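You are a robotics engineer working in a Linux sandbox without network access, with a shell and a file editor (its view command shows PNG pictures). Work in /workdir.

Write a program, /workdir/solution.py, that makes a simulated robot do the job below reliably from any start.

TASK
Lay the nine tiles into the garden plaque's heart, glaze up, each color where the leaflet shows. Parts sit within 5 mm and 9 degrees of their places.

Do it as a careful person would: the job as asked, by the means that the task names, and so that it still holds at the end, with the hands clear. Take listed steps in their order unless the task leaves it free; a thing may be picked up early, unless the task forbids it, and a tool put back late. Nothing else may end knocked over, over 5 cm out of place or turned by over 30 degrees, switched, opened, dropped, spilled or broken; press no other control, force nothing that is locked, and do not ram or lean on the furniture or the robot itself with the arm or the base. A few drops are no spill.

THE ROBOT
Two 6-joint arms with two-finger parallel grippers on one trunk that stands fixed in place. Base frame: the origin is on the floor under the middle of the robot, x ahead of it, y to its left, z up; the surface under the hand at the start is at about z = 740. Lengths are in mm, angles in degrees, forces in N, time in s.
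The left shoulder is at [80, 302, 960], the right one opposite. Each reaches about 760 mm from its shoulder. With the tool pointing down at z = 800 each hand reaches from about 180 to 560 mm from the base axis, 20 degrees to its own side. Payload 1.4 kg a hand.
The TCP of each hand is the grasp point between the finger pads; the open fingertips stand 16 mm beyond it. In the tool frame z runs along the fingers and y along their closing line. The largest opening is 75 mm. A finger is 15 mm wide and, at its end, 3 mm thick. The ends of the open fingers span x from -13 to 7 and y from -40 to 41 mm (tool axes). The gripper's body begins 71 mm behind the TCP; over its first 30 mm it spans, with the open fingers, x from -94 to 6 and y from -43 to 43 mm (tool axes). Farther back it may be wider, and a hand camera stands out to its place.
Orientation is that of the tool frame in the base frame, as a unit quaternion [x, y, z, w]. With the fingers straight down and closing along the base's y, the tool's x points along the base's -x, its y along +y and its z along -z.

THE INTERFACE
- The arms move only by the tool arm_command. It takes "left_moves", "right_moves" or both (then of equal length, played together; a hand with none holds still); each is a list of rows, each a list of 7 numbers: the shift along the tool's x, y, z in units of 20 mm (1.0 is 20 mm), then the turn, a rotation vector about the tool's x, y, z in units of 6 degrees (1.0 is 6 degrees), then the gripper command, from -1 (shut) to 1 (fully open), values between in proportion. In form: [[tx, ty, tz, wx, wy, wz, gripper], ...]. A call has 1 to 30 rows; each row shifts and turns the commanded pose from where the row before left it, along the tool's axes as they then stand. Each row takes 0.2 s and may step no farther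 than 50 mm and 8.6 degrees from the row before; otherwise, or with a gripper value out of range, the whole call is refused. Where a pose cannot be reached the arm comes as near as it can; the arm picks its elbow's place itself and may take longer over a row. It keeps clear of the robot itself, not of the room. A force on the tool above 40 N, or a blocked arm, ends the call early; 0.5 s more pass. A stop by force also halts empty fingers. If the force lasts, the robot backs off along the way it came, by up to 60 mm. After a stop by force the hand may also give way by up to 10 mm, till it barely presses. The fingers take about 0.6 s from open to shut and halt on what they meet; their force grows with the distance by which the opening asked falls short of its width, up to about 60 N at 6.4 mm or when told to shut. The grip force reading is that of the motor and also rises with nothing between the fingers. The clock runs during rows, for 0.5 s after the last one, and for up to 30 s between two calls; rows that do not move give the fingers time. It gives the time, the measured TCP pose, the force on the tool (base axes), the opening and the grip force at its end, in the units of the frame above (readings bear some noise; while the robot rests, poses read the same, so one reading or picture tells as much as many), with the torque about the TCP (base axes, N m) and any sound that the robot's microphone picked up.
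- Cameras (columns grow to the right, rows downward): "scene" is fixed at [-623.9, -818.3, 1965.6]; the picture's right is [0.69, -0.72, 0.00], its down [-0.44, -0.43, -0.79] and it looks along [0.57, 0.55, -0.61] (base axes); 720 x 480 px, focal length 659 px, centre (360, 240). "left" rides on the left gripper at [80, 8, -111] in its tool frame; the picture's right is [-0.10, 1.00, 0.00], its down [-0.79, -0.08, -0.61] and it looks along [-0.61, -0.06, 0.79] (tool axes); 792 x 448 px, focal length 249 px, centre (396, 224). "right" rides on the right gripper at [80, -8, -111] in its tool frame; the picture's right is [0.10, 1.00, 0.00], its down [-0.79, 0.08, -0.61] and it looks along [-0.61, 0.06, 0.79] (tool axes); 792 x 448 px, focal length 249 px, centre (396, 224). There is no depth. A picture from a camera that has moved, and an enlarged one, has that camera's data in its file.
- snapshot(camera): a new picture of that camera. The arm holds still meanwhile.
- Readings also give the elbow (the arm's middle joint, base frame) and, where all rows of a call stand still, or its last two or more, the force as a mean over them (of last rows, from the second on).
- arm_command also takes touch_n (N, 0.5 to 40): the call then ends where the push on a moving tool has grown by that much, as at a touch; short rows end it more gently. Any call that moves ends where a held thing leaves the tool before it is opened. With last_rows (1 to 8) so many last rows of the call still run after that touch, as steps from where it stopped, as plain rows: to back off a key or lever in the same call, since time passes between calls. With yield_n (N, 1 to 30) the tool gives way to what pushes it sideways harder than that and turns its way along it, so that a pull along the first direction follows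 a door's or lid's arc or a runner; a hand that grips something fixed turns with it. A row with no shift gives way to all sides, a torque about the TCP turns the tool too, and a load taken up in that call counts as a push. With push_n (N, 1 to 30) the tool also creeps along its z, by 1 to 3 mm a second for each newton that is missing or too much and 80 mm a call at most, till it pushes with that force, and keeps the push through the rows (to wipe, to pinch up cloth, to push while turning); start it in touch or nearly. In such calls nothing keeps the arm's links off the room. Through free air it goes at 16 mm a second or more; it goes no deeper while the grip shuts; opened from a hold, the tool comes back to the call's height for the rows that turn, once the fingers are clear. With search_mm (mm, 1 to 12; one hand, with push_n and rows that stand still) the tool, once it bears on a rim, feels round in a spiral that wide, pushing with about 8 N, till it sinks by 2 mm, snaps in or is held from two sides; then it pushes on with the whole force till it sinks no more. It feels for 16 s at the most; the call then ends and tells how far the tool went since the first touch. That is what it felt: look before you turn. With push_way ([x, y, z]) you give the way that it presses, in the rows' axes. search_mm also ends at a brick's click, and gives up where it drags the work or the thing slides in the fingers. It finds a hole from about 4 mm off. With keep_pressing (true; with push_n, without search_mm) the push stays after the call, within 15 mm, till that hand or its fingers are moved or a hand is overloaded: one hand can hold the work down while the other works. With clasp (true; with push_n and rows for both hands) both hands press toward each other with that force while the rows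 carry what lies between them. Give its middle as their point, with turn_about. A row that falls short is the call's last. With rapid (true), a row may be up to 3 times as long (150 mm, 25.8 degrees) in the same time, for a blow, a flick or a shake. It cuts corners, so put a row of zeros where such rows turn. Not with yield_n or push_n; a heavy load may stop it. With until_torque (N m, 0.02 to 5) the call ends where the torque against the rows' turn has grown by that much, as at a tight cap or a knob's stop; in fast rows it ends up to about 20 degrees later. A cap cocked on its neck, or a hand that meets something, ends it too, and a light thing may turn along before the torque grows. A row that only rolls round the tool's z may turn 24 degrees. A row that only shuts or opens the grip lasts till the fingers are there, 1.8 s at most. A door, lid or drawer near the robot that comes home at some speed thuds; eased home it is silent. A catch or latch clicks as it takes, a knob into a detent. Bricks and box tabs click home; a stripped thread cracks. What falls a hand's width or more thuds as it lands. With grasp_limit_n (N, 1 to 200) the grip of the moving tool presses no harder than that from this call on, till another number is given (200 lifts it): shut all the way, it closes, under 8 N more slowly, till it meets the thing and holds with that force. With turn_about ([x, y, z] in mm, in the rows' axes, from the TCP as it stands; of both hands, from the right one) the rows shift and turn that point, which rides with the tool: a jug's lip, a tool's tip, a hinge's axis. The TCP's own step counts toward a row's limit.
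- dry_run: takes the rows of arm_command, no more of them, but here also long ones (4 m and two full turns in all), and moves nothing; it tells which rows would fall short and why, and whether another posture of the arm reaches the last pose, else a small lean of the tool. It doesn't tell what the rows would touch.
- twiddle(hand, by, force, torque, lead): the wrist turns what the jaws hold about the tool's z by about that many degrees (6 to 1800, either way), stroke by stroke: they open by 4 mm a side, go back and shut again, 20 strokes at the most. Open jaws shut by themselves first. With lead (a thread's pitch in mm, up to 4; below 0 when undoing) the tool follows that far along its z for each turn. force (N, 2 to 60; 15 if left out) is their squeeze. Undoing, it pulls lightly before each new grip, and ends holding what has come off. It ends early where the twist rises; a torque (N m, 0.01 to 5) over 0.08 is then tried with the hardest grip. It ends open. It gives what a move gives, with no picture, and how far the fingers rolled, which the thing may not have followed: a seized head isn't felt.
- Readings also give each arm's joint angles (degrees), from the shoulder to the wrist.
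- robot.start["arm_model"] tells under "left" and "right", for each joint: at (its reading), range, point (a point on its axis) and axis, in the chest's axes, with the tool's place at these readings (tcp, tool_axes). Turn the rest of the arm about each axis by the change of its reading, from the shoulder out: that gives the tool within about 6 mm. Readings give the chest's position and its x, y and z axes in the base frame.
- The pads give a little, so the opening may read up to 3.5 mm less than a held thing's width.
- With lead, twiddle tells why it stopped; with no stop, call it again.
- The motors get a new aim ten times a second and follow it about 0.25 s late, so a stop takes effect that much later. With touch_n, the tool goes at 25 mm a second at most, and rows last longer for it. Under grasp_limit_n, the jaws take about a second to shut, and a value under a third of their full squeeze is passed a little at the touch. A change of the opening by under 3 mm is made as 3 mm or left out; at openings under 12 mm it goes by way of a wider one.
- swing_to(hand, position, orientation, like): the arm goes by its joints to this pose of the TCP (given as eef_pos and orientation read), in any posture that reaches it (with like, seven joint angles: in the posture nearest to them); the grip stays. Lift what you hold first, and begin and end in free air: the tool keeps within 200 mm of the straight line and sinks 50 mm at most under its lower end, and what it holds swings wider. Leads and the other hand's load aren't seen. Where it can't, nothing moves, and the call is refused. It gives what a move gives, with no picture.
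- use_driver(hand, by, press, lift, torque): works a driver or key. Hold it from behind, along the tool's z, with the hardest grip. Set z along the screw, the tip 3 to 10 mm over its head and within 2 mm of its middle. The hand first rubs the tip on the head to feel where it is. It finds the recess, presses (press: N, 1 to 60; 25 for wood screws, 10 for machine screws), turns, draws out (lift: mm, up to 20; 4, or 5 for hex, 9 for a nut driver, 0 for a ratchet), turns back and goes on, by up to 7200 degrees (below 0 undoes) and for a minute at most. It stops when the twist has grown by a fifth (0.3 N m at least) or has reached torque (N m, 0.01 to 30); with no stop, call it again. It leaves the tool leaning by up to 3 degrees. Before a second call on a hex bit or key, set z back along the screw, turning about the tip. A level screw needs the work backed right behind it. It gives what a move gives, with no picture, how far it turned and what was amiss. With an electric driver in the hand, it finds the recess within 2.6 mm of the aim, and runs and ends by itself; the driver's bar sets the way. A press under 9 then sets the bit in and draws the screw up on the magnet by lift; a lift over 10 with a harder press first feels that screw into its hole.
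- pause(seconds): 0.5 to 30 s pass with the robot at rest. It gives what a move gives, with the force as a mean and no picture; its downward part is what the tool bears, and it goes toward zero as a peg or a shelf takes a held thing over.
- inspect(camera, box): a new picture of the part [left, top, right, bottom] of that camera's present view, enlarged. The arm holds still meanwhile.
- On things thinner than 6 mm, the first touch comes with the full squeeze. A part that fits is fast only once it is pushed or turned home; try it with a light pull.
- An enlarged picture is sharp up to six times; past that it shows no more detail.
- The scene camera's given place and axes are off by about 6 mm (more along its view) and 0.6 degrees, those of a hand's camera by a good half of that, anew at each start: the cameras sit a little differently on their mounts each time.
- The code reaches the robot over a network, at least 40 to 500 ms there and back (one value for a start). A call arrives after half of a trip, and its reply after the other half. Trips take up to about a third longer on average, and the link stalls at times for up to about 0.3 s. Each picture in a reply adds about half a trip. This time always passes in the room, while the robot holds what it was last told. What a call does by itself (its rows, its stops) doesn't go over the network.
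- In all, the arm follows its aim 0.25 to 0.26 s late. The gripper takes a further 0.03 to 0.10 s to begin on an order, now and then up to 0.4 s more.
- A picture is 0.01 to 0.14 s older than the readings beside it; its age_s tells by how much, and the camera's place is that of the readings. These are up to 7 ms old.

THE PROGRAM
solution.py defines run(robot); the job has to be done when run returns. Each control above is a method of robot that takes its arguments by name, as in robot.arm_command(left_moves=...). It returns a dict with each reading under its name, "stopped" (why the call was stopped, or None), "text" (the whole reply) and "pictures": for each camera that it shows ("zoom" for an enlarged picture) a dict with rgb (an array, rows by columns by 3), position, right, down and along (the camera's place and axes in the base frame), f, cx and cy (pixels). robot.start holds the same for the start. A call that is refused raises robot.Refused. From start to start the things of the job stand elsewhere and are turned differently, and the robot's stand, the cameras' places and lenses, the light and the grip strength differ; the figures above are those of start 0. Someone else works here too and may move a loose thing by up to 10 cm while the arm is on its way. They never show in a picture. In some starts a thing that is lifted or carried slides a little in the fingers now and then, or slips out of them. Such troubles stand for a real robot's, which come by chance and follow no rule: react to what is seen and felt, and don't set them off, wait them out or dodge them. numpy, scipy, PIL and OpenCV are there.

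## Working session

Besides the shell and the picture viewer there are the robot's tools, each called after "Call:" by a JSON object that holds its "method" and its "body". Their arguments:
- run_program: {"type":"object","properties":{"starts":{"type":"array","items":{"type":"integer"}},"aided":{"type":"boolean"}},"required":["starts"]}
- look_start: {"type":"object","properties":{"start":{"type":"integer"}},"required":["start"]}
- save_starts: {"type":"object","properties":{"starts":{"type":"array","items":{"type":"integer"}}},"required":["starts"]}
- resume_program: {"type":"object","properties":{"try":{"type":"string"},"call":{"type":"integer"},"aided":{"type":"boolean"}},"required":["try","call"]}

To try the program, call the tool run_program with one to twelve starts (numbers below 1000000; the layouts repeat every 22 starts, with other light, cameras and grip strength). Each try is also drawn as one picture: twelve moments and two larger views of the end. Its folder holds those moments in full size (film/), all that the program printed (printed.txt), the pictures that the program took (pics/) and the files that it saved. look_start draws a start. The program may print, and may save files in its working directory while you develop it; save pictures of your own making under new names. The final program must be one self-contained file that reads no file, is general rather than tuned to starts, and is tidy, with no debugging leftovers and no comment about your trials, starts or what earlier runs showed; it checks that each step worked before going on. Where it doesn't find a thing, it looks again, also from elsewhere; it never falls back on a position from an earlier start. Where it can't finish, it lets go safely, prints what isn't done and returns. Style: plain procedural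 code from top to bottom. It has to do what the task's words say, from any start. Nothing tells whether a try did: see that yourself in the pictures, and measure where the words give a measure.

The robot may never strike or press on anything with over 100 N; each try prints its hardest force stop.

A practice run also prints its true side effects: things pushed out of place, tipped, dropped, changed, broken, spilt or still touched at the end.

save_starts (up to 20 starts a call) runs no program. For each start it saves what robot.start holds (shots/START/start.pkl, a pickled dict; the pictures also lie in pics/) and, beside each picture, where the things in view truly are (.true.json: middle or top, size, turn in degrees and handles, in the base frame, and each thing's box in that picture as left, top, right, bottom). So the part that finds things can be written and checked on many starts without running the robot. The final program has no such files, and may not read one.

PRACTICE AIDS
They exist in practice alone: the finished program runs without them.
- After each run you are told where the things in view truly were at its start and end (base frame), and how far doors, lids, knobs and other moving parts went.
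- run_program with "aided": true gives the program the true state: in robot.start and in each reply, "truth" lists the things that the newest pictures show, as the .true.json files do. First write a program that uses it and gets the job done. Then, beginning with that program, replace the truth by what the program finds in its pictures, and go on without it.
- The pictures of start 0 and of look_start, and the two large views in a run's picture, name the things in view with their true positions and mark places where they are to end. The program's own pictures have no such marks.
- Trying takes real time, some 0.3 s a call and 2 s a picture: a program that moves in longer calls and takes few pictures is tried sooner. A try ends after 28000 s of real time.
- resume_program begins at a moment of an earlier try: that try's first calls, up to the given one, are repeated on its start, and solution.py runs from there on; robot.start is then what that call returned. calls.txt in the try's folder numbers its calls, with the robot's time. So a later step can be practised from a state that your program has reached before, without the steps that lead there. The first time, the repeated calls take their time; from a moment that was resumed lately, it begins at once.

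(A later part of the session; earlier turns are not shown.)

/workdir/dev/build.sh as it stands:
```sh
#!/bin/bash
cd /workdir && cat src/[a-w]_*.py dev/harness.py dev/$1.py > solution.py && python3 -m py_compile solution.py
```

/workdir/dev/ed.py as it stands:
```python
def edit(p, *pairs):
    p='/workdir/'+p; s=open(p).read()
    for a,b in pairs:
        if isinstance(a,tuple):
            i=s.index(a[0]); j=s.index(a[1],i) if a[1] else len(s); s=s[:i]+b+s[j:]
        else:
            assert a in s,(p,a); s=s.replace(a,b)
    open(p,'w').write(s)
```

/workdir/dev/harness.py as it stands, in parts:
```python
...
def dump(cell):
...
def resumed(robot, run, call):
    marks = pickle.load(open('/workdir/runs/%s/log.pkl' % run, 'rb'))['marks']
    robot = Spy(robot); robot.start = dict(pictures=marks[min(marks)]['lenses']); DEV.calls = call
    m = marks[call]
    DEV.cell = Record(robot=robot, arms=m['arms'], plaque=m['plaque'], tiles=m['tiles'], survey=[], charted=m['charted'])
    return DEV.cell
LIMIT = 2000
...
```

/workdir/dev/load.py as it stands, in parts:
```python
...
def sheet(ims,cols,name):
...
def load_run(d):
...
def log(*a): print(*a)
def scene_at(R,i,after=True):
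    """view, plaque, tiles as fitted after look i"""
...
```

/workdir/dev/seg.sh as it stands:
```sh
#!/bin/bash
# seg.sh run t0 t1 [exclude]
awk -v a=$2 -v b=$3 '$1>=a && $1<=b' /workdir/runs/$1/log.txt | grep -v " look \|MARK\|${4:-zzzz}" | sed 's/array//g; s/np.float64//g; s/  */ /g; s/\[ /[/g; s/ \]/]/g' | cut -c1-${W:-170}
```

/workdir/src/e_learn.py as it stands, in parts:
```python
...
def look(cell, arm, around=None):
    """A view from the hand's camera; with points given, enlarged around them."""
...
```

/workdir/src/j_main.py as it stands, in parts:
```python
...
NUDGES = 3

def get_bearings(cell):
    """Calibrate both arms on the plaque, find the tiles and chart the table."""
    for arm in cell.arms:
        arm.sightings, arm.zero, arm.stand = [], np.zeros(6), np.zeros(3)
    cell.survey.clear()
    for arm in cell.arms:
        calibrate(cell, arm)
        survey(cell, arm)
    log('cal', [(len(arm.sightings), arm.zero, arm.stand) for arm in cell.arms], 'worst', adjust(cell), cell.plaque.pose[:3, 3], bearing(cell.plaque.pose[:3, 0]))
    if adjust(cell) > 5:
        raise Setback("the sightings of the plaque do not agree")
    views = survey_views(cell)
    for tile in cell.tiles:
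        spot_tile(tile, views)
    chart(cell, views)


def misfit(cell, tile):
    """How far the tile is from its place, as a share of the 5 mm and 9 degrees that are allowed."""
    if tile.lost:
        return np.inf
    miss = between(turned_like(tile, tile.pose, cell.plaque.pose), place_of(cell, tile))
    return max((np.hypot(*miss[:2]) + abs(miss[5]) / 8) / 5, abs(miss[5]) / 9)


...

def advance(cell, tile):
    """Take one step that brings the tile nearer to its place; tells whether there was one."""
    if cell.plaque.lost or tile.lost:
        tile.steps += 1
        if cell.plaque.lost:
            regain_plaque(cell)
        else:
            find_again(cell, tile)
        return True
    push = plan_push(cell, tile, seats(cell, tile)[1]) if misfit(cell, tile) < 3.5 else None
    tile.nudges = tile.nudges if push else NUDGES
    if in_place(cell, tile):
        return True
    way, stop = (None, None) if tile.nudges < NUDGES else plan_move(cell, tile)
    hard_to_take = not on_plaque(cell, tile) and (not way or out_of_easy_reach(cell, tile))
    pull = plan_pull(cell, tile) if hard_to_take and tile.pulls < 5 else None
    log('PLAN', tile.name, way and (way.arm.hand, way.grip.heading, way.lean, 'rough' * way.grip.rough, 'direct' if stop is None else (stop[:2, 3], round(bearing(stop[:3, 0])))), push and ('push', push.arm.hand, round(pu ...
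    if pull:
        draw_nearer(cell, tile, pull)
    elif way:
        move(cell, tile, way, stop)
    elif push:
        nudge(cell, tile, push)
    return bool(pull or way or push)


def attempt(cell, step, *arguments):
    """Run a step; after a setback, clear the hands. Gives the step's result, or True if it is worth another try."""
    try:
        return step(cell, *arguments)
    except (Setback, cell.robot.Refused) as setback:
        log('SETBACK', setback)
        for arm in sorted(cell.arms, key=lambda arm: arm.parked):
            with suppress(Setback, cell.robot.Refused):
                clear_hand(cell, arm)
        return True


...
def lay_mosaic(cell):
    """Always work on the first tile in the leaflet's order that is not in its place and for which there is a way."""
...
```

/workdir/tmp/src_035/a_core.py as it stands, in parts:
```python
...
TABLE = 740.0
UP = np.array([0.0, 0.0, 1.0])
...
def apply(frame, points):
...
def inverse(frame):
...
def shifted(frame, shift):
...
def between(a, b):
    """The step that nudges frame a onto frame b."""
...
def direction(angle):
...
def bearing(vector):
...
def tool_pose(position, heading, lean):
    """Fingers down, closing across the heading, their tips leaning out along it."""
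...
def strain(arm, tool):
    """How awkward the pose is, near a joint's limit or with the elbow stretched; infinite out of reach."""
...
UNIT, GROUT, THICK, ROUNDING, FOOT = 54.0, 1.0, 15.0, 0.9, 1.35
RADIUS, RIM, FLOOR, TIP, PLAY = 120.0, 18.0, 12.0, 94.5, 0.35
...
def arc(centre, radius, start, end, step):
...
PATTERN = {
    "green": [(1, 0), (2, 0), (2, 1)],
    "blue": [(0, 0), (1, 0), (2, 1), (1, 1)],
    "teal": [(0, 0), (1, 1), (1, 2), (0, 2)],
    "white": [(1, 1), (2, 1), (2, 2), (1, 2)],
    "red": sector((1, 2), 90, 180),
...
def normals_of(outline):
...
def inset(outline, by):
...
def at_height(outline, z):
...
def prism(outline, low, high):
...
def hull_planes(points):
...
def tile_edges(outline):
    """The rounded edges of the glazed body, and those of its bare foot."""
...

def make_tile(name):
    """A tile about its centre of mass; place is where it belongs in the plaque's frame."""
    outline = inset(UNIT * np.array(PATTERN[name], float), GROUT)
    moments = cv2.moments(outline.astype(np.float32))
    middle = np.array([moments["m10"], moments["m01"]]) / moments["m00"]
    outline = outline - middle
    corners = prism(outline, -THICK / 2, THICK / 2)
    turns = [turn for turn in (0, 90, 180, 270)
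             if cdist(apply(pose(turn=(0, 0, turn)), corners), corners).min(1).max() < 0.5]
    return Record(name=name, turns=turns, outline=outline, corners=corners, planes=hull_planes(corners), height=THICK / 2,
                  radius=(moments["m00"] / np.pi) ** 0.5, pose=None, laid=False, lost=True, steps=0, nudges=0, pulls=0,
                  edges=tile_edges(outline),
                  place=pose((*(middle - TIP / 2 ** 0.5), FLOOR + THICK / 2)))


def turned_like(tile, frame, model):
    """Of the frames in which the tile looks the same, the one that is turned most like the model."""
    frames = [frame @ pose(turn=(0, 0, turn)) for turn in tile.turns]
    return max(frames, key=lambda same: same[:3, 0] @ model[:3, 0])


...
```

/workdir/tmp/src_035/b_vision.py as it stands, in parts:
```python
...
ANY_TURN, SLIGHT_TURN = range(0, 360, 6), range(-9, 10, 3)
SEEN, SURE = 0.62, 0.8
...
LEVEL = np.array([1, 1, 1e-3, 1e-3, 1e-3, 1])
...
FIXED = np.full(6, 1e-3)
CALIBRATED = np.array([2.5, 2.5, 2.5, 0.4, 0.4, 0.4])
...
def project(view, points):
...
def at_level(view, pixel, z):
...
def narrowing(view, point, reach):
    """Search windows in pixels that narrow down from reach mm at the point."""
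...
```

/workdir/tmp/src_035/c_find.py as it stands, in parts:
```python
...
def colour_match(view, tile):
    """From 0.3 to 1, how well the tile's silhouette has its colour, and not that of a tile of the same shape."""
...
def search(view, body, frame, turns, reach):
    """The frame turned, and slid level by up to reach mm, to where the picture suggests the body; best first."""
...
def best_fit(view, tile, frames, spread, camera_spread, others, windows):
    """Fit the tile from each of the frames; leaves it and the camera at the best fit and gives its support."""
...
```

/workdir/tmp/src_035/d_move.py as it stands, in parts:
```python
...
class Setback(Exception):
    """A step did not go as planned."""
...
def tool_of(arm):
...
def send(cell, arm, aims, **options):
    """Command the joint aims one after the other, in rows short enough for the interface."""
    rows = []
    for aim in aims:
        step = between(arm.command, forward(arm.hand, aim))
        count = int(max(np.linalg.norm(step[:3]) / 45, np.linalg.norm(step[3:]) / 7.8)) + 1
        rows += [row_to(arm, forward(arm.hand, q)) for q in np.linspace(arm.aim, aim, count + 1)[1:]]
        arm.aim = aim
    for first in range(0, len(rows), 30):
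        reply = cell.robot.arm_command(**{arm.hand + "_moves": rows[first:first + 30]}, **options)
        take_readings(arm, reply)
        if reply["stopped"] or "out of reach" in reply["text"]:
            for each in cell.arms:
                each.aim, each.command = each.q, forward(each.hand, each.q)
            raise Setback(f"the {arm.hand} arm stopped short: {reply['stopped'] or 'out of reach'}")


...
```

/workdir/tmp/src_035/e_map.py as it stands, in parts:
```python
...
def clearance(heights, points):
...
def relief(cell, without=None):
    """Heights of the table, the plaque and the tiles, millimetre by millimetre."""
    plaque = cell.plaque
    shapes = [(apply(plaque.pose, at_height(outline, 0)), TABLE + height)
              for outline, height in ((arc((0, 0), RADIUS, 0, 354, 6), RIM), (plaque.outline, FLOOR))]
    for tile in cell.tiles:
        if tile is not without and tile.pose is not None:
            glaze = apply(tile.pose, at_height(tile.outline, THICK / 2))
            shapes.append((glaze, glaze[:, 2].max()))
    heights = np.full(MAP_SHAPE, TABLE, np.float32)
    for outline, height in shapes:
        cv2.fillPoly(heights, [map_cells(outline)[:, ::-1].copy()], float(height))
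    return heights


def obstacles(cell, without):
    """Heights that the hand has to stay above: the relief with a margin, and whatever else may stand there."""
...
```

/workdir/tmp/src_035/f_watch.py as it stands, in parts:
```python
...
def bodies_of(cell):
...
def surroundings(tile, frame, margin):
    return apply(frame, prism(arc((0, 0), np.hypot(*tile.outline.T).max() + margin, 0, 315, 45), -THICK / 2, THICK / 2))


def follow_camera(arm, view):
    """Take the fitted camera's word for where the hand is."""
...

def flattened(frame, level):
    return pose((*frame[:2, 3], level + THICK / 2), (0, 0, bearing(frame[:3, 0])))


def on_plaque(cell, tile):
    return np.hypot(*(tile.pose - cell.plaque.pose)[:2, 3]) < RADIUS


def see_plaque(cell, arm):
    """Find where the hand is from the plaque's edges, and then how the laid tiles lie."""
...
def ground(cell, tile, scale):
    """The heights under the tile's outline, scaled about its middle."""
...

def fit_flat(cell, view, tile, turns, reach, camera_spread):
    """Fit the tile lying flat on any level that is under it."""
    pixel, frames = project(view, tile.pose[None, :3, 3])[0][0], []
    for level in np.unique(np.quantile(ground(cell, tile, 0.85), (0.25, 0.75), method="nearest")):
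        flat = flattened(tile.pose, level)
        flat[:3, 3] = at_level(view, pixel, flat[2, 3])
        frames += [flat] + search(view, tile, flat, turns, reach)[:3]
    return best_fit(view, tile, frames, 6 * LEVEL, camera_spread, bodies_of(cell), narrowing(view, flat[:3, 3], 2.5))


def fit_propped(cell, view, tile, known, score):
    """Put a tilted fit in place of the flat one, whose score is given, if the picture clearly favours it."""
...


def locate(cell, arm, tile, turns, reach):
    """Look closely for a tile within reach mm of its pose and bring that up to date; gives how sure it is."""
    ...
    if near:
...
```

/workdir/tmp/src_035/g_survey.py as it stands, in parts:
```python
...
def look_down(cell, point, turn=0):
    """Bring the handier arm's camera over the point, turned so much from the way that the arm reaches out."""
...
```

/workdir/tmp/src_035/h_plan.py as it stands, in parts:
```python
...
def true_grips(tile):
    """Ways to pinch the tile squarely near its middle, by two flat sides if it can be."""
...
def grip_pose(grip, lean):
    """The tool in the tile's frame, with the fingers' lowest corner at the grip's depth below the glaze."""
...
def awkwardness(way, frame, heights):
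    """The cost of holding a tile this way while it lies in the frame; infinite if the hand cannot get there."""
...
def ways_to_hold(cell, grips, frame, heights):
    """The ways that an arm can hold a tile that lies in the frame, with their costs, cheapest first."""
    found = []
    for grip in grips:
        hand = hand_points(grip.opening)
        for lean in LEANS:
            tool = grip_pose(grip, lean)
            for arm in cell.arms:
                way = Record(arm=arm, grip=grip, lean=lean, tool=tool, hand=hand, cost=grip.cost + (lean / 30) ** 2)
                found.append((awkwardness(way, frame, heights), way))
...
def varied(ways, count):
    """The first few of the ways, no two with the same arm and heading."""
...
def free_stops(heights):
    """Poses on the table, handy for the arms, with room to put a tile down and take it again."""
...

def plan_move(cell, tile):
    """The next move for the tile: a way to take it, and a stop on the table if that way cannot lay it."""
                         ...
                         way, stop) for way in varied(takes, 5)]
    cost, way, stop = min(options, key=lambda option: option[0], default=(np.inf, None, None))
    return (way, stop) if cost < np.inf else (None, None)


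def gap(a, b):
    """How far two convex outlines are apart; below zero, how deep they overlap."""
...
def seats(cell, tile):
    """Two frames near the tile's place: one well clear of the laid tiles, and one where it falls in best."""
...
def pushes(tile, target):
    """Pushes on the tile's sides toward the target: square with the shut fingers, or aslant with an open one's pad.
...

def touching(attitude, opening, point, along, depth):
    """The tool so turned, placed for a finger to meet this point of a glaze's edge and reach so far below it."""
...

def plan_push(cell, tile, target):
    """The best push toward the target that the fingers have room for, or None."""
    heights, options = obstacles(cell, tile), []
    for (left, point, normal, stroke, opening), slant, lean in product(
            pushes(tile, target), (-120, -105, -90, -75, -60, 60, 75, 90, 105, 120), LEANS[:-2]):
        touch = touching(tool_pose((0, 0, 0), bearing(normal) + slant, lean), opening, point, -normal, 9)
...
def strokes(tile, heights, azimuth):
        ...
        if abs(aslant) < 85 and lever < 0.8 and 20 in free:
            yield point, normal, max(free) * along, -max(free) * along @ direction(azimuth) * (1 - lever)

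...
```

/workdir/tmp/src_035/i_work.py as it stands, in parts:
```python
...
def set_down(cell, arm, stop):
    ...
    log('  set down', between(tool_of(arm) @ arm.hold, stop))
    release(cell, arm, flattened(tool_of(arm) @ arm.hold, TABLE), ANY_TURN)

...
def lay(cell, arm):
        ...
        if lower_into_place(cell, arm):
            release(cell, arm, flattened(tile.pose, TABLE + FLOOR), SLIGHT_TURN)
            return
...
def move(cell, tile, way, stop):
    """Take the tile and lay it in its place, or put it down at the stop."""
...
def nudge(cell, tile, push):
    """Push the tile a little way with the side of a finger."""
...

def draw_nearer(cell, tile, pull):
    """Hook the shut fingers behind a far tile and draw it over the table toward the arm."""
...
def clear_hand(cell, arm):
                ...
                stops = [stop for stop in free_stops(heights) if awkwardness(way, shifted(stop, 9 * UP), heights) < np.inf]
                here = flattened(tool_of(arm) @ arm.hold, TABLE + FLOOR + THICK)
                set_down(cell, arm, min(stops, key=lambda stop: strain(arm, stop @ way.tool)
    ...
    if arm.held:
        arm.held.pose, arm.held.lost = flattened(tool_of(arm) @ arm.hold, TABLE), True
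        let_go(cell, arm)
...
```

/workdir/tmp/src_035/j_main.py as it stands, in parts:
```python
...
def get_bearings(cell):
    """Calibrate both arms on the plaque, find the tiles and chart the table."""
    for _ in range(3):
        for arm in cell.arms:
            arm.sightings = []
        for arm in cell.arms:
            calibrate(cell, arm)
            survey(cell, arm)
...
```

```bash
cd /workdir/dev && cat > /tmp/e1.py <<'EOF'
import sys; sys.path.insert(0,'/workdir/dev')
from ed import edit
edit('src/a_core.py',
(("def make_tile(name):", "def turned_like("), '''def rests_of(outline, symmetry):
    """The frames in which a tile can rest on a level at height 0: glaze up, glaze down, and standing on a side."""
    rests = [pose(THICK / 2 * UP), pose(THICK / 2 * UP, (180, 0, 0))]
    for a, b, normal in zip(outline, np.roll(outline, -1, 0), normals_of(outline)):
        if a @ (b - a) < 0 < b @ (b - a) and (bearing(normal) + 1) % 360 < 360 / symmetry:
            rests.append(pose(a @ normal * UP, (90, 0, 0)) @ pose(turn=(0, 0, -90 - bearing(normal))))
    return rests


def make_tile(name):
    """A tile about its centre of mass; place is where it belongs in the plaque's frame."""
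    outline = inset(UNIT * np.array(PATTERN[name], float), GROUT)
    moments = cv2.moments(outline.astype(np.float32))
    middle = np.array([moments["m10"], moments["m01"]]) / moments["m00"]
    outline = outline - middle
    corners = prism(outline, -THICK / 2, THICK / 2)
    turns = [turn for turn in (0, 90, 180, 270)
             if cdist(apply(pose(turn=(0, 0, turn)), corners), corners).min(1).max() < 0.5]
    return Record(name=name, outline=outline, corners=corners, planes=hull_planes(corners), edges=tile_edges(outline),
                  turns=turns, rests=rests_of(outline, len(turns)), height=THICK / 2,
                  radius=(moments["m00"] / np.pi) ** 0.5, place=pose((*(middle - TIP / 2 ** 0.5), FLOOR + THICK / 2)),
                  pose=None, laid=False, lost=True, steps=0, nudges=0, pulls=0)


def settled(tile, frame, level):
    """The frame let down on the level, in the nearest attitude in which the tile can rest."""
    rest = max(tile.rests, key=lambda rest: rest[2, :3] @ frame[2, :3])
    return pose((*frame[:2, 3], level), (0, 0, bearing((frame @ inverse(rest))[:3, 0]))) @ rest


'''))
edit('src/e_map.py',
("""            glaze = apply(tile.pose, at_height(tile.outline, THICK / 2))
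            shapes.append((glaze, glaze[:, 2].max()))
""", """            corners = apply(tile.pose, tile.corners)
            shapes.append((corners[ConvexHull(corners[:, :2]).vertices], corners[:, 2].max()))
"""))
edit('src/f_watch.py',
("    return apply(frame, prism(arc((0, 0), np.hypot(*tile.outline.T).max() + margin, 0, 315, 45), -THICK / 2, THICK / 2))",
 "    return frame[:3, 3] + prism(arc((0, 0), np.hypot(*tile.outline.T).max() + margin, 0, 315, 45), -THICK / 2, THICK / 2)"),
(("def flattened(", "def on_plaque("), ""),
(("def fit_flat(", "def fit_propped("), '''def fit_resting(cell, view, tile, turns, reach, camera_spread):
    """Fit the tile resting on any level that is under it."""
    pixel, frames = project(view, tile.pose[None, :3, 3])[0][0], []
    for level in np.unique(np.quantile(ground(cell, tile, 0.85), (0.25, 0.75), method="nearest")):
        frame = settled(tile, tile.pose, level)
        frame[:3, 3] = at_level(view, pixel, frame[2, 3])
        frames += [frame] + search(view, tile, frame, turns, reach)[:3]
    return best_fit(view, tile, frames, 6 * LEVEL, camera_spread, bodies_of(cell), narrowing(view, frame[:3, 3], 2.5))


'''),
(("def locate(", None), '''def fit_tumbled(cell, view, tile, known, score, reach):
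    """Put another side down than in the present fit, whose score is given, if the picture clearly favours it."""
    best = (score, tile.pose)
    for rest in tile.rests:
        if best[0] < 0.93:
            tile.pose = pose(known[:3, 3] - rest[:3, 3]) @ rest
            score = fit_resting(cell, view, tile, ANY_TURN, reach, FIXED) * colour_match(view, tile)
            log('    rest', tile.name, rest[2], round(score, 2))
            best = (score, tile.pose) if score > max(best[0] + 0.05, SURE) else best
    score, tile.pose = best
    return score


def locate(cell, arm, tile, turns, reach):
    """Look closely for a tile within reach mm of its pose and bring that up to date; gives how sure it is."""
    near = on_plaque(cell, tile)
    if near:
        see_plaque(cell, arm)
    view, known, tile.laid = look(cell, arm, surroundings(tile, tile.pose, reach)), tile.pose, False
    score = fit_resting(cell, view, tile, turns, reach, FIXED if near else CALIBRATED)
    if ground(cell, tile, 1.1).max() > TABLE:
        score = fit_propped(cell, view, tile, known, score)
    if turns == ANY_TURN:
        score = fit_tumbled(cell, view, tile, known, score * colour_match(view, tile), reach)
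    log('  locate', tile.name, round(score, 2), between(known, tile.pose), 'cam', between(tool_of(arm) @ arm.mount, view.camera)[:3], 'place', between(cell.plaque.pose @ tile.place, turned_like(tile, tile.pose, cell.plaque.pose))[[0, 1, 2, 5]] if near else '', 'up %.1f' % tile.pose[2, 2])
    if score < SEEN:
        tile.pose = known
        return score
    follow_camera(arm, view)
    tile.pose = turned_like(tile, tile.pose, known)
    tile.laid = np.abs(apply(tile.pose, at_height(tile.outline, -THICK / 2))[:, 2] - TABLE - FLOOR).max() < 1
    return score
'''))
edit('src/i_work.py',
("flattened(tool_of(arm) @ arm.hold, TABLE), ANY_TURN)", "settled(arm.held, tool_of(arm) @ arm.hold, TABLE), ANY_TURN)"),
("flattened(tile.pose, TABLE + FLOOR)", "settled(tile, tile.pose, TABLE + FLOOR)"),
("flattened(tool_of(arm) @ arm.hold, TABLE + FLOOR + THICK)", "settled(arm.held, tool_of(arm) @ arm.hold, TABLE + FLOOR + THICK)"),
("flattened(tool_of(arm) @ arm.hold, TABLE), True", "settled(arm.held, tool_of(arm) @ arm.hold, TABLE), True"))
EOF
python3 /tmp/e1.py; grep -n flattened ../src/*; cat > /tmp/v.py <<'EOF'
exec(open('load.py').read())
for n in PATTERN:
    t=make_tile(n);print(n,[round(r[2,3],1) for r in t.rests],[round(apply(r,t.corners)[:,2].min(),2) for r in t.rests])
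R=load_run('035_start112')
for i in (47,52,53):
    v,B=scene_at(R,i,False);cell=Record(plaque=B[0],tiles=B[1:]);tile=B[1];known=tile.pose;t=time.time()
    s=fit_resting(cell,v,tile,ANY_TURN,25,CALIBRATED)*colour_match(v,tile);print('flat',s)
    print(fit_tumbled(cell,v,tile,known,s,25),tile.pose[:3,3],tile.pose[:3,2],time.time()-t)
EOF
python3 /tmp/v.py
```

```text
green [np.float64(7.5), np.float64(7.5), np.float64(16.9), np.float64(16.9), np.float64(11.9)] [np.float64(0.0), np.float64(-0.0), np.float64(0.0), np.float64(0.0), np.float64(-0.0)]
blue [np.float64(7.5), np.float64(7.5), np.float64(18.1)] [np.float64(0.0), np.float64(-0.0), np.float64(0.0)]
teal [np.float64(7.5), np.float64(7.5), np.float64(28.8), np.float64(28.9), np.float64(40.7), np.float64(23.1)] [np.float64(0.0), np.float64(-0.0), np.float64(-0.0), np.float64(0.0), np.float64(0.0), np.float64(-0.0)]
white [np.float64(7.5), np.float64(7.5), np.float64(26.0)] [np.float64(0.0), np.float64(-0.0), np.float64(0.0)]
red [np.float64(7.5), np.float64(7.5), np.float64(21.9), np.float64(20.6), np.float64(20.6), np.float64(21.9)] [np.float64(0.0), np.float64(-0.0), np.float64(0.0), np.float64(0.0), np.float64(-0.0), np.float64(0.0)]
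pink [np.float64(7.5), np.float64(7.5), np.float64(21.9), np.float64(20.6), np.float64(20.6), np.float64(21.9)] [np.float64(0.0), np.float64(-0.0), np.float64(0.0), np.float64(0.0), np.float64(0.0), np.float64(0.0)]
purple [np.float64(7.5), np.float64(7.5), np.float64(12.5), np.float64(17.6), np.float64(17.6), np.float64(12.5)] [np.float64(0.0), np.float64(-0.0), np.float64(-0.0), np.float64(0.0), np.float64(0.0), np.float64(-0.0)]
yellow [np.float64(7.5), np.float64(7.5), np.float64(12.5), np.float64(17.6), np.float64(17.6), np.float64(12.5)] [np.float64(0.0), np.float64(-0.0), np.float64(-0.0), np.float64(0.0), np.float64(-0.0), np.float64(-0.0)]
orange [np.float64(7.5), np.float64(7.5), np.float64(21.9), np.float64(20.6), np.float64(20.6), np.float64(21.9)] [np.float64(0.0), np.float64(-0.0), np.float64(0.0), np.float64(0.0), np.float64(-0.0), np.float64(0.0)]
flat 0.4019607843137255
    rest green [0.  0.  1.  7.5] 0.44
    rest green [ 0.   0.  -1.   7.5] 0.34
    rest green [ 0.    1.    0.   16.86] 0.63
    rest green [-1.    0.    0.   16.86] 0.68
    rest green [ 0.71 -0.71  0.   11.92] 0.94
0.9366197183098591 [424.5   77.   751.92] [-0.97  0.23  0.  ] 2.3197531700134277
flat 0.5
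    rest green [0.  0.  1.  7.5] 0.48
    rest green [ 0.   0.  -1.   7.5] 0.38
    rest green [ 0.    1.    0.   16.86] 0.53
    rest green [-1.    0.    0.   16.86] 0.66
    rest green [ 0.71 -0.71  0.   11.92] 0.96
0.9577464788732394 [423.58  75.3  751.92] [-0.97  0.23  0.  ] 2.2749946117401123
flat 0.4215686274509804
    rest green [0.  0.  1.  7.5] 0.42
    rest green [ 0.   0.  -1.   7.5] 0.42
    rest green [ 0.    1.    0.   16.86] 0.55
    rest green [-1.    0.    0.   16.86] 0.63
    rest green [ 0.71 -0.71  0.   11.92] 0.93
0.9295774647887324 [423.83  75.36 751.92] [-0.97  0.23  0.  ] 2.230448007583618
```

```bash
cd /workdir/dev && cat > /tmp/e1.py <<'EOF'
import sys; sys.path.insert(0,'/workdir/dev')
from ed import edit
edit('src/h_plan.py',
("""            tool = grip_pose(grip, lean)
            for arm in cell.arms:
""", """            tool = np.diag([1, 1, side, 1]) @ grip_pose(grip, lean) @ np.diag([1, side, 1, 1])
            for arm in cell.arms:
"""),
("""cheapest first.\"\"\"
    found = []
""", """cheapest first.\"\"\"
    found, side = [], np.sign(frame[2, 2])
"""),
("def gap(a, b):", '''def plan_flip(cell, tile):
    """A way to take a tile that lies glaze down, and a stop where to stand it up a little past upright.

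    If the hand cannot lean enough for that where the tile lies, the stop is one where it can.
    """
    heights, options = obstacles(cell, tile), []
    takes = ways_to_hold(cell, true_grips(tile), tile.pose, heights)
    steep = [(cost, way) for cost, way in takes if way.lean >= 50]
    for stop, way in product(free_stops(heights), varied(steep or takes, 8)):
        if steep:
            stop = tool_pose(stop[:3, 3], bearing(stop[:3, 0]), way.lean - 100) @ inverse(way.tool)
            stop[2, 3] += TABLE + 5 - apply(stop, tile.corners)[:, 2].min()
            cost = awkwardness(way, stop, heights) + awkwardness(way, tile.pose, heights)
        else:
            stop = stop @ pose(turn=(180, 0, 0))
            cost = awkwardness(way, stop, heights) + strain(way.arm, stop @ way.tool @ pose(turn=(0, way.lean - 50, 0)))
        options.append((cost, way, stop))
    return cheapest(options)


def gap(a, b):'''),
("""    cost, way, stop = min(options, key=lambda option: option[0], default=(np.inf, None, None))
    return (way, stop) if cost < np.inf else (None, None)
""", "    return cheapest(options)\n"),
("def plan_move(cell, tile):", '''def cheapest(options):
    cost, way, stop = min(options, key=lambda option: option[0], default=(np.inf, None, None))
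    return (way, stop) if cost < np.inf else (None, None)


def plan_move(cell, tile):'''),
("def touching(", '''def toppling(tile):
    """The push on the top of a standing tile's glaze, which lets it fall glaze up."""
    glaze, normal = apply(tile.pose, at_height(tile.outline, THICK / 2)), direction(bearing(tile.pose[:3, 2]))
    return [(0, glaze[glaze[:, 2] > glaze[:, 2].max() - 3].mean(0), normal, -26 * normal, 0)]


def touching('''),
('''def plan_push(cell, tile, target):
    """The best push toward the target that the fingers have room for, or None."""''',
'''def plan_push(cell, tile, choices):
    """The best of these pushes that the fingers have room for, or None."""'''),
("            pushes(tile, target), (-120,", "            choices, (-120,"))
edit('src/j_main.py',
("plan_push(cell, tile, seats(cell, tile)[1])", "plan_push(cell, tile, pushes(tile, seats(cell, tile)[1]))"),
("""        return True
    push = plan""", """        return True
    if tile.pose[2, 2] < 0.5:
        return set_right(cell, tile)
    push = plan"""),
("def advance(", '''def set_right(cell, tile):
    """Stand up a tile that lies glaze down, or topple one that stands; tells whether there was a way."""
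    way, stop = plan_flip(cell, tile) if tile.pose[2, 2] < -0.5 else (None, None)
    push = plan_push(cell, tile, toppling(tile)) if tile.pose[2, 2] >= -0.5 else None
    log('PLAN right', tile.name, way and (way.arm.hand, way.grip.heading, way.lean, stop[:3, 3], stop[:3, 2]), push and ('push', push.arm.hand, round(push.cost, 1), push.stroke[:2], 'z %.1f' % (tile.pose @ push.tip)[2, 3], 'lean %.0f' % np.degrees(np.arccos(-(tile.pose @ push.tip)[2, 2]))))
    if way:
        move(cell, tile, way, stop)
    elif push:
        nudge(cell, tile, push)
    return bool(way or push)


def advance('''),
(("    try:\n        get_bearings(cell)", "    for arm in sorted(cell.arms, key=lambda arm: arm.parked):\n        attempt(cell, park"),
"""    for _ in range(3):
        if not attempt(cell, get_bearings):
            lay_mosaic(cell)
            break
"""),
("        log('SETBACK', setback)\n", "        log('SETBACK', setback)\n        print(f\"Setback: {setback}.\")\n"))
edit('src/d_move.py',
("""raise Setback(f"the {arm.hand} arm stopped short: {reply['stopped'] or 'out of reach'}")""",
 """raise Setback(f"{arm.hand} arm: {(reply['stopped'] or 'out of reach').split(';')[0]}")"""))
EOF
python3 /tmp/e1.py; cat > /tmp/v.py <<'EOF'
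exec(open('load.py').read())
def log(*a): pass
R=load_run('035_start112')
m=R['marks'][min(R['marks'])]
cell=Record(arms=m['arms'],plaque=m['plaque'],tiles=[make_tile(n) for n in PATTERN],charted=m['charted'])
for t,o in zip(cell.tiles,m['tiles']): t.pose=o.pose
rng=np.random.default_rng(0)
for tile in cell.tiles:
    home=tile.pose;out=[]
    for k in range(3):
        tile.pose=pose((*home[:2,3],TABLE),(0,0,rng.uniform(0,360)))@tile.rests[1];t=time.time()
        way,stop=plan_flip(cell,tile)
        out.append(way and (way.arm.hand[0],way.lean,round(stop[2,2],2),int(stop[2,3]-TABLE)))
    for rest in tile.rests[2:]:
        tile.pose=pose((*home[:2,3],TABLE),(0,0,rng.uniform(0,360)))@rest
        p=plan_push(cell,tile,toppling(tile));out.append(p and round(p.cost,1))
    tile.pose=home
    print(tile.name,home[:2,3].round(),str(out).replace('np.float64',''))
EOF
python3 /tmp/v.py; grep MARK ../runs/035_start112/log.txt | head -8; cat x16.py
```

```text
green [662.  87.] [('l', 50, (0.17), 41), None, ('l', 50, (0.17), 41), (3.3), 2.3, (1.4)]
blue [ 298. -214.] [('r', 0, (-1.0), 7), ('l', 50, (0.17), 57), ('l', 50, (0.17), 60), 0.0]
teal [542. 105.] [('l', 50, (0.17), 69), ('l', 50, (0.17), 46), ('l', 50, (0.17), 69), 0.5, 1.1, (1.8), 0.3]
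white [ 562. -270.] [('r', 50, (0.17), 31), ('r', 50, (0.17), 31), ('r', 50, (0.17), 31), 0.1]
red [ 431. -311.] [('r', 50, (0.17), 42), ('r', 50, (0.17), 42), ('r', 50, (0.17), 42), 0.0, 0.0, 0.0, 0.0]
pink [487. 196.] [('l', 50, (0.17), 42), ('l', 50, (0.17), 42), ('l', 50, (0.17), 42), 0.0, 0.0, 0.0, 0.0]
purple [ 271. -358.] [None, ('l', 53, (0.17), 29), ('l', 53, (0.17), 25), 0.0, 0.0, 0.0, 0.0]
yellow [576. 282.] [('l', 50, (0.17), 36), ('l', 50, (0.17), 36), ('l', 50, (0.17), 36), 0.3, (1.5), (0.3), 0.3]
orange [329. 192.] [('r', 50, (0.17), 39), ('r', 53, (0.17), 37), ('r', 50, (0.17), 42), 0.0, 0.0, 0.0, 0.0]
 199.3 MARK green call 83 cpu 44 mem 159
 240.8 MARK green call 103 cpu 50 mem 159
 292.7 MARK green call 126 cpu 53 mem 159
 349.1 MARK green call 153 cpu 58 mem 159
 353.0 MARK green call 157 cpu 59 mem 159
 384.7 MARK green call 173 cpu 61 mem 159
 485.1 MARK green call 228 cpu 76 mem 159
 583.6 MARK green call 282 cpu 89 mem 159
def run(robot):
    cell = resumed(robot, '029_start0', 546)
    try:
        tile = [t for t in cell.tiles if t.name == 'yellow'][0]
        for k in range(3):
            if not in_place(cell, tile): attempt(cell, advance, tile)
    except Exception:
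        log(traceback.format_exc()); print('EXC', traceback.format_exc()[-300:])
    dump(cell)
```

```bash
cd /workdir/dev && cat > /tmp/e1.py <<'EOF'
import sys; sys.path.insert(0,'/workdir/dev')
from ed import edit
edit('src/h_plan.py',
(("    heights, options = obstacles(cell, tile), []\n    takes = ways_to_hold(cell, true_grips(tile), tile.pose, heights)\n    steep", "def gap("),
'''    heights, options = obstacles(cell, tile), []
    takes, stops = ways_to_hold(cell, true_grips(tile), tile.pose, heights), free_stops(heights)
    for stop, way in product(stops, varied([(cost, way) for cost, way in takes if way.lean >= 50], 8)):
        tool = tool_pose(stop[:3, 3], bearing(stop[:3, 0]), way.lean - 100)
        upright = tool @ inverse(way.tool)
        low = min(clearance(heights, apply(upright, tile.corners)) - 5, clearance(heights, apply(tool, way.hand)) - 9)
        upright = shifted(upright, -low * UP)
        options.append((awkwardness(way, upright, heights) + awkwardness(way, tile.pose, heights), way, upright))
    for stop, way in product(stops, varied(takes, 3)):
        stop = stop @ pose(turn=(180, 0, 0))
        onward = strain(way.arm, stop @ way.tool @ pose(turn=(0, way.lean - 50, 0)))
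        options.append((30 + onward + awkwardness(way, stop, heights), way, stop))
    return cheapest(options)


'''),
("            yield point, normal, max(free) * along,", "            yield np.r_[point[:2], TABLE + THICK], normal, max(free) * along,"),
("""            yield np.r_[point[:2], TABLE + THICK], normal, max(free) * along, -max(free) * along @ direction(azimuth) * (1 - lever)
""", """            stroke = max(free) * along
            yield np.r_[point[:2], TABLE + THICK], normal, stroke, -stroke @ direction(azimuth) * (1 - lever)
"""))
edit('src/j_main.py',
(("def set_right(", "def advance("), ""),
("    if tile.lost:\n        return np.inf", "    if tile.lost or tile.pose[2, 2] < 0.5:\n        return np.inf"),
("""    if tile.pose[2, 2] < 0.5:
        return set_right(cell, tile)
""", """    if abs(tile.pose[2, 2]) < 0.5:
        return topple(cell, tile)
"""),
("""    way, stop = (None, None) if tile.nudges < NUDGES else plan_move(cell, tile)
""", """    plan = plan_move if tile.pose[2, 2] > 0 else plan_flip
    way, stop = (None, None) if tile.nudges < NUDGES else plan(cell, tile)
"""))
edit('src/i_work.py',
("def draw_nearer(", '''def topple(cell, tile):
    """Push over a tile that stands on a side, so that it falls glaze up; tells whether the fingers had room."""
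    glaze, normal = apply(tile.pose, at_height(tile.outline, THICK / 2)), direction(bearing(tile.pose[:3, 2]))
    top = glaze[glaze[:, 2] > glaze[:, 2].max() - 3].mean(0)
    push = plan_push(cell, tile, [(0, top, normal, -26 * normal, 0)])
    log('PLAN topple', tile.name, push and ('push', push.arm.hand, round(push.cost, 1), push.stroke[:2], 'z %.1f' % (tile.pose @ push.tip)[2, 3], 'lean %.0f' % np.degrees(np.arccos(-(tile.pose @ push.tip)[2, 2]))))
    if push:
        nudge(cell, tile, push)
    return bool(push)


def draw_nearer('''))
edit('src/h_plan.py', (("def toppling(", "def touching("), ""))
edit('dev/harness.py', ("    m = marks[call]\n", "    m = marks[call]\n    for t in m['tiles']: t.rests = make_tile(t.name).rests\n"))
EOF
python3 /tmp/e1.py; sed -i 's/p=plan_push(cell,tile,toppling(tile));out.append(p and round(p.cost,1))/pass/' /tmp/v.py; python3 /tmp/v.py
cat > x17.py <<'EOF'
def run(robot):
    cell = resumed(robot, '035_start112', 173)
    try:
        tile = cell.tiles[0]
        for k in range(4):
            attempt(cell, advance, tile)
            if not tile.lost and tile.pose[2, 2] > 0.9: break
        for name in 'white', 'yellow', 'pink', 'red', 'orange':
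            tile = [t for t in cell.tiles if t.name == name][0]
            attempt(cell, find_again, tile)
            for k in range(2):
                way, stop = plan_flip(cell, tile)
                log('PLAN flip', name, way and (way.arm.hand, way.lean, stop[:3, 3], stop[:3, 2]))
                if way and stop[2, 2] < 0.5 and stop[2, 2] > -0.5:
                    attempt(cell, move, tile, way, stop)
                    attempt(cell, find_again, tile)
                    break
            if not tile.lost and abs(tile.pose[2, 2]) < 0.5:
                normal = -direction(bearing(tile.pose[:3, 2])); face = apply(tile.pose, at_height(tile.outline, -THICK / 2))
                push = plan_push(cell, tile, [(0, face[face[:, 2] > face[:, 2].max() - 3].mean(0), normal, -26 * normal, 0)])
                log('PLAN wrong topple', bool(push))
                if push:
                    attempt(cell, nudge, tile, push)
                    attempt(cell, find_again, tile)
            for turn in 35, -35:
                attempt(cell, look_for, look_down(cell, tile.pose[:3, 3], turn), tile)
    except Exception:
        log(traceback.format_exc()); print('EXC', traceback.format_exc()[-300:])
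    dump(cell)
EOF
cd ..; dev/build.sh x17
```

```text
green [662.  87.] [('l', 50, (0.17), 41), None, ('l', 50, (0.17), 41)]
blue [ 298. -214.] [('r', 0, (-1.0), 7), ('l', 50, (0.17), 57), ('l', 50, (0.17), 60)]
teal [542. 105.] [('l', 50, (0.17), 69), ('l', 50, (0.17), 46), ('l', 50, (0.17), 69)]
white [ 562. -270.] [('r', 50, (0.17), 33), ('r', 50, (0.17), 33), ('r', 50, (0.17), 33)]
red [ 431. -311.] [('r', 50, (0.17), 42), ('r', 50, (0.17), 42), ('r', 50, (0.17), 42)]
pink [487. 196.] [('l', 50, (0.17), 42), ('l', 50, (0.17), 42), ('l', 50, (0.17), 42)]
purple [ 271. -358.] [('r', 50, (0.17), 33), ('r', 50, (0.17), 39), ('r', 50, (0.17), 39)]
yellow [576. 282.] [('l', 50, (0.17), 36), ('l', 50, (0.17), 36), ('l', 50, (0.17), 36)]
orange [329. 192.] [('r', 50, (0.17), 41), ('r', 50, (0.17), 45), ('r', 50, (0.17), 42)]
```

```bash
cd /workdir/dev && cat > /tmp/e1.py <<'EOF'
import sys; sys.path.insert(0,'/workdir/dev')
from ed import edit
edit('src/h_plan.py',
("""        low = min(clearance(heights, apply(upright, tile.corners)) - 5, clearance(heights, apply(tool, way.hand)) - 9)
        upright = shifted(upright, -low * UP)
""", """        lowest = min(apply(upright, tile.corners)[:, 2].min() - 5, apply(tool, way.hand)[:, 2].min() - 9)
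        upright = shifted(upright, (TABLE - lowest) * UP)
"""))
EOF
python3 /tmp/e1.py; cd ..; dev/build.sh x17
```

```text
(no output)
```

Call:
{"method": "resume_program", "body": {"try": "035_start112", "call": 173, "aided": true}}

```text
start 112: the program ran to its end; ended at 1207 s after 368 calls; force stops 0; side effects: none; picture: runs/036_start112/film.png
truly, at the start (base frame, mm): teal mosaic tile middle [530.0, 76.0, 747.0], turned -105.0 degrees; orange mosaic tile middle [329.0, 172.0, 747.0], turned 168.0 degrees; green mosaic tile middle [646.0, 65.0, 747.0], turned -9.0 degrees; yellow mosaic tile middle [581.0, 252.0, 747.0], turned -36.0 degrees; pink mosaic tile middle [492.0, 181.0, 747.0], turned 70.0 degrees; blue mosaic tile middle [280.0, -222.0, 747.0], turned 119.0 degrees; red mosaic tile middle [405.0, -327.0, 747.0], turned 36.0 degrees; purple mosaic tile middle [248.0, -359.0, 747.0], turned 67.0 degrees; white mosaic tile middle [545.0, -294.0, 747.0], turned 23.0 degrees; garden plaque middle [515.0, -100.0, 749.0], turned -90.0 degrees
truly, at the end (base frame, mm): teal mosaic tile middle [530.0, 76.0, 747.0], turned -105.0 degrees; orange mosaic tile middle [402.0, 106.0, 747.0], turned -93.0 degrees; green mosaic tile middle [431.0, 56.0, 747.0], turned 29.0 degrees; yellow mosaic tile middle [269.0, -103.0, 747.0], turned -139.0 degrees; pink mosaic tile middle [480.0, 202.0, 747.0], turned 154.0 degrees; blue mosaic tile middle [280.0, -222.0, 747.0], turned 119.0 degrees; red mosaic tile middle [405.0, -327.0, 747.0], turned 36.0 degrees; purple mosaic tile middle [248.0, -359.0, 747.0], turned 67.0 degrees; white mosaic tile middle [311.0, -9.0, 747.0], turned -49.0 degrees; garden plaque middle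 [515.0, -100.0, 749.0], turned -90.0 degrees; purple candle jar middle [515.0, -630.0, 771.0], turned -90.0 degrees; green candle jar middle [465.0, -715.0, 771.0], turned -90.0 degrees; blue candle jar middle [560.0, -715.0, 771.0], turned -90.0 degrees
Setback: left arm: out of reach.
Setback: the pink tile is nowhere to be seen.
Setback: the red tile is not where it was seen.
```

```bash
cd /workdir; W=130 dev/seg.sh 036_start112 0 2000 "rest \|down \|plaque\|pushed\|propped" | sed 's/ cam .*up/ up/' | cut -c1-110 | head -120
```

```text
 391.2 locate green 0.96 [-1.42 0.75 4.42 -44.23 -79.48 24.93] up 0.0
 391.2 PLAN topple green ('push', 'left', 0.0, ([30.18, -7.07]), 'z 766.8', 'lean 0')
 403.8 locate green 0.95 [0.48 0.12 0. 0. -0. 0.7] up -0.0
 406.5 locate green 0.95 [-0.96 -0.67 -0. -0. -0. -0.31] up -0.0
 411.0 locate green 0.97 [-0.51 -0.58 -0. 0. 0. -0.5] up -0.0
 432.8 locate green 0.39 [-0.3 -0.65 0. 0. -0. -0.3] up -0.0
 443.1 locate green 0.75 [-0.71 3.18 0. -0. -0. 31.71] up 1.0
 443.1 locate green 0.42 [31.25 -65.17 0. 0. 0. -120.94] up 1.0
 443.1 locate green 0.51 [-8.07 8.21 -0. -0. 0. -167.62] up 1.0
 443.1 locate green 0.39 [12.34 -5.15 0. 0. 0. -0.4] up 0.0
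 466.7 locate white 1.0 [1.31 1.05 -0. -0. -0. 26.28] up 1.0
 466.7 PLAN flip white ('right', 50, ([336.86, -11.86, 773.77]), ([-0.7 , 0.7 , -0.17]))
 472.6 locate white 1.0 [1.75 -2.71 -0. -0. -0. -0.36] up 1.0
 475.6 locate white 1.0 [1.22 0.9 0. -0. 0. -0.04] up 1.0
 483.6 closed 51.0 52.0 40.4 [0.33 0.51 1.23 -0.49 0.2 0.1]
 503.2 locate white 1.0 [5.17 -4.69 0. 0. 0. -0.1] up 0.0
 513.5 locate white 0.44 [5.01 -7.6 -0. -0. 0. 96.11] up 1.0
 513.5 locate white 0.37 [22.83 -0.66 0. 0. -0. 79.69] up 1.0
 513.5 locate white 0.37 [-36.98 -18.74 -0. 0. -0. -0.46] up 1.0
 513.5 locate white 0.95 [0.44 -1.89 -0. 0. -0. -0.21] up 0.0
 513.5 PLAN wrong topple True
 540.9 locate white 0.63 [-1.28 -0.48 0. -0. 0. -0.15] up 0.0
 543.6 locate white 0.83 [-0.23 0.47 -0. -0. -0. 0.32] up -0.0
 551.1 locate white 0.88 [0.13 -0.03 -0. 0. 0. -0.17] up 0.0
 577.0 locate white 0.39 [-11.43 9.82 0. 0. 0. -0.37] up 0.0
 584.5 locate white 0.52 [8.87 -4.33 0. -0. -0. -6.38] up 1.0
 584.5 locate white 0.33 [9.44 -3.86 0. 0. 0. 113.42] up 1.0
 584.5 locate white 0.31 [10.98 9.5 -0. 0. 0. 84.83] up 1.0
 584.5 locate white 0.12 [-14.09 15.32 0. -0. 0. -179.78] up 0.0
 596.0 locate white 0.44 [4.91 -10.55 -0. -0. -0. 0.3] up 1.0
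 596.0 locate white 0.3 [10.53 13.4 -0. 0. 0. -18.02] up 1.0
 596.0 locate white 0.47 [18.29 4.25 0. -0. -0. 76.47] up 1.0
 596.0 locate white 0.11 [-15.91 12.02 0. 0. -0. 179.95] up -0.0
 662.3 spotted white 0.74 (([313.93, 2.93]), 135)
 671.5 locate white 1.0 [-2.76 0.17 -0. -0. -0. 134.63] up 1.0
 679.0 locate white 0.98 [-0.92 0.45 -0. 0. 0. -135.6] up 1.0
 686.5 locate white 1.0 [-2.84 0.34 -0. -0. -0. 134.6] up 1.0
 704.7 locate yellow 0.94 [-1.62 1.44 0. 0. -0. -32.98] up 1.0
 704.7 PLAN flip yellow ('left', 50, ([291.67, -101.06, 779.18]), ([-0.95, -0.25, -0.17]))
 713.2 locate yellow 0.9 [1.16 2.59 0. 0. -0. 0.21] up 1.0
 716.3 locate yellow 1.0 [1.21 -0.19 -0. -0. 0. -0.07] up 1.0
 727.5 closed 34.5 35.7 39.6 [0.4 0.03 0.87 -0.07 -0.07 -0.01]
 739.5 TEXT None ["left hand out of reach, approached as far as the arm can: row 16 (row 16: the arm would mee
 739.5 SETBACK left arm: out of reach
 754.8 locate yellow 1.0 [-0.45 -0.73 -0. -0. -0. -0.12] up 1.0
 779.2 locate yellow 0.95 [4.1 1.25 0. 0. 0. -135.81] up 1.0
 785.0 locate yellow 0.96 [1.37 0.69 0. 0. 0. -136.02] up 1.0
 792.7 locate yellow 1.0 [3.93 0.75 -0. 0. -0. -135.72] up 1.0
 810.9 locate pink 0.98 [1.66 -1.2 -0. -0. -0. 73.21] up 1.0
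 810.9 PLAN flip pink ('left', 50, ([440.65, 210.14, 782.47]), ([0.25, 0.95, -0.17]))
 819.8 locate pink 0.97 [1.98 0.18 -0. -0. 0. -0.32] up 1.0
 822.9 locate pink 1.0 [-1.97 -0.38 0. -0. 0. 0.13] up 1.0
 832.3 closed 50.3 51.6 40.2 [-0.77 1.32 -0.48 0.12 -0.67 -0.09]
 850.8 locate pink 0.47 [12.37 -9.77 0. -0. 0. 148.7] up 0.0
 860.8 locate pink 0.95 [-26.98 8.84 14.4 21.11 116.04 116.04] up 0.0
 860.8 PLAN wrong topple True
 866.7 locate pink 0.94 [-1.27 0.15 -0. -0. -0. 0.03] up 0.0
 869.4 locate pink 1.0 [0.4 -0.52 -0. 0. -0. 0.1] up 0.0
 873.9 locate pink 1.0 [-0.68 0.35 0. -0. -0. 0.04] up 0.0
 900.3 locate pink 0.37 [6.47 13.49 0. 0. 0. 3.66] up 0.0
 904.4 locate pink 0.11 [7.26 -9.95 0. -0. 0. 68.21] up 1.0
 904.4 locate pink 0.32 [24.76 -3.46 -0. -0. -0. 73.11] up 1.0
 904.4 locate pink 0.26 [47.7 -12.01 -0. 0. -0. -154.91] up 1.0
 904.4 locate pink 0.16 [-8.03 1.08 -0. -0. -0. 179.62] up -0.0
 920.5 locate pink 0.55 [14.73 17.49 -0. 0. -0. 67.55] up 1.0
 920.5 locate pink 0.17 [2.67 19.46 -0. -0. -0. 178.01] up -0.0
 982.7 spotted pink 0.76 (([431.04, -312.04]), 129)
 991.9 locate pink 0.3 [0.04 -3.28 -0. -0. -0. 126.56] up 1.0
 991.9 locate pink 0.11 [-24.72 7.91 -0. 0. 0. -154.18] up 1.0
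 991.9 locate pink 0.08 [-40.98 19.19 0. 0. -0. -79.81] up 1.0
 991.9 locate pink 0.27 [-0.61 -0. -0.41 -0.25 3.05 -0.06] up 1.0
1007.1 locate pink 0.46 [39.38 22.52 -0. 0. -0. -53.3] up 1.0
1007.1 locate pink 0.16 [-6.16 -11.19 15. -0. -0. 132.88] up 1.0
1007.1 locate pink 0.24 [0.33 0.43 0.14 0.75 0.29 0.22] up 1.0
1007.1 SETBACK the pink tile is nowhere to be seen
1023.1 locate pink 0.17 [-7.37 -7.04 15. -0. -0. 125.88] up 1.0
1023.1 locate pink 0.72 [16.16 31.44 0. -0. 0. 65.84] up 1.0
1023.1 locate pink 0.21 [-4.5 -1.71 15. 0. -0. -0.02] up 1.0
1038.3 locate pink 0.17 [-5.1 1.21 15. 0. 0. 126.21] up 1.0
1038.3 locate pink 0.08 [-45.08 19.41 -0. 0. 0. -79.06] up 1.0
1038.3 locate pink 0.26 [-1.15 0.67 -1.44 -0.67 2.75 0.64] up 1.0
1055.0 locate red 1.0 [0.49 0.28 -0. -0. -0. 40.18] up 1.0
1055.0 PLAN flip red ('right', 50, ([558.9 , -285.76, 781.42]), ([-0.25, -0.95, -0.17]))
1065.2 locate red 0.62 [-4.36 -17.19 15. -0. 0. -0.99] up 1.0
1065.2 SETBACK the red tile is not where it was seen
1076.6 locate red 0.98 [0.58 0.79 -0. -0. -0. 39.32] up 1.0
1083.4 locate red 0.51 [1.16 3.41 15. 0. 0. 45.89] up 1.0
1083.4 locate red 0.64 [-4.33 -2.35 15. 0. 0. 0.15] up 1.0
1101.0 locate red 1.0 [-0.4 -2.64 -0. -0. -0. 40.46] up 1.0
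1115.5 locate orange 0.98 [-2.87 -0.68 0. -0. -0. 171.28] up 1.0
1115.5 PLAN flip orange ('right', 50, ([364.86, 115.65, 782.47]), ([-0.95, 0.25, -0.17]))
1137.7 locate orange 0.87 [2.9 7.46 0. 0. 0. 1.59] up 1.0
1140.7 locate orange 0.91 [0.15 -1.1 -0. 0. -0. -1.35] up 1.0
1151.7 closed 50.4 51.6 40.0 [0.72 -0.7 -0.4 1.52 -1.25 -0.29]
1169.2 locate orange 0.34 [10.9 13.45 -0. 0. -0. 17.65] up -0.0
1193.5 locate orange 0.98 [0.83 -2.09 -0. 0. 0. -89.39] up 1.0
1199.0 locate orange 0.96 [1.9 1.16 -0. 0. -0. -89.07] up 1.0
1206.4 locate orange 0.99 [2.13 0.78 -0. -0. -0. -89.08] up 1.0
```

```bash
cd /workdir/dev; cat > /tmp/v.py <<'EOF'
exec(open('load.py').read())
R=load_run('036_start112')
L=R['looks']
def at(t): return [i for i,e in enumerate(L) if abs(e['t']-t)<0.2]
ids=[at(443.1)[1],at(584.5)[1],at(671.5)[1],at(850.8)[0],at(900.3)[0],at(904.4)[1],at(920.5)[1],at(1169.2)[0]]
print(ids)
R=load_run('036_start112');ims=[]
for i in ids:
    v,B=scene_at(R,i);im=np.ascontiguousarray(cv2.resize(v.image,(594,336))[::-1,::-1]);cv2.putText(im,str(i),(5,25),0,.8,(255,255,0),2);ims.append(im)
sheet(ims,2,'a')
EOF
python3 /tmp/v.py; grep TEXT ../runs/036_start112/log.txt | cut -c1-400
```

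```text
[7, 26, 44, 64, 70, 72, 77, 118]
 739.5 TEXT None ["left hand out of reach, approached as far as the arm can: row 16 (row 16: the arm would meet the robot's body; short by 14.0 mm and 4.0 degrees)"]
```

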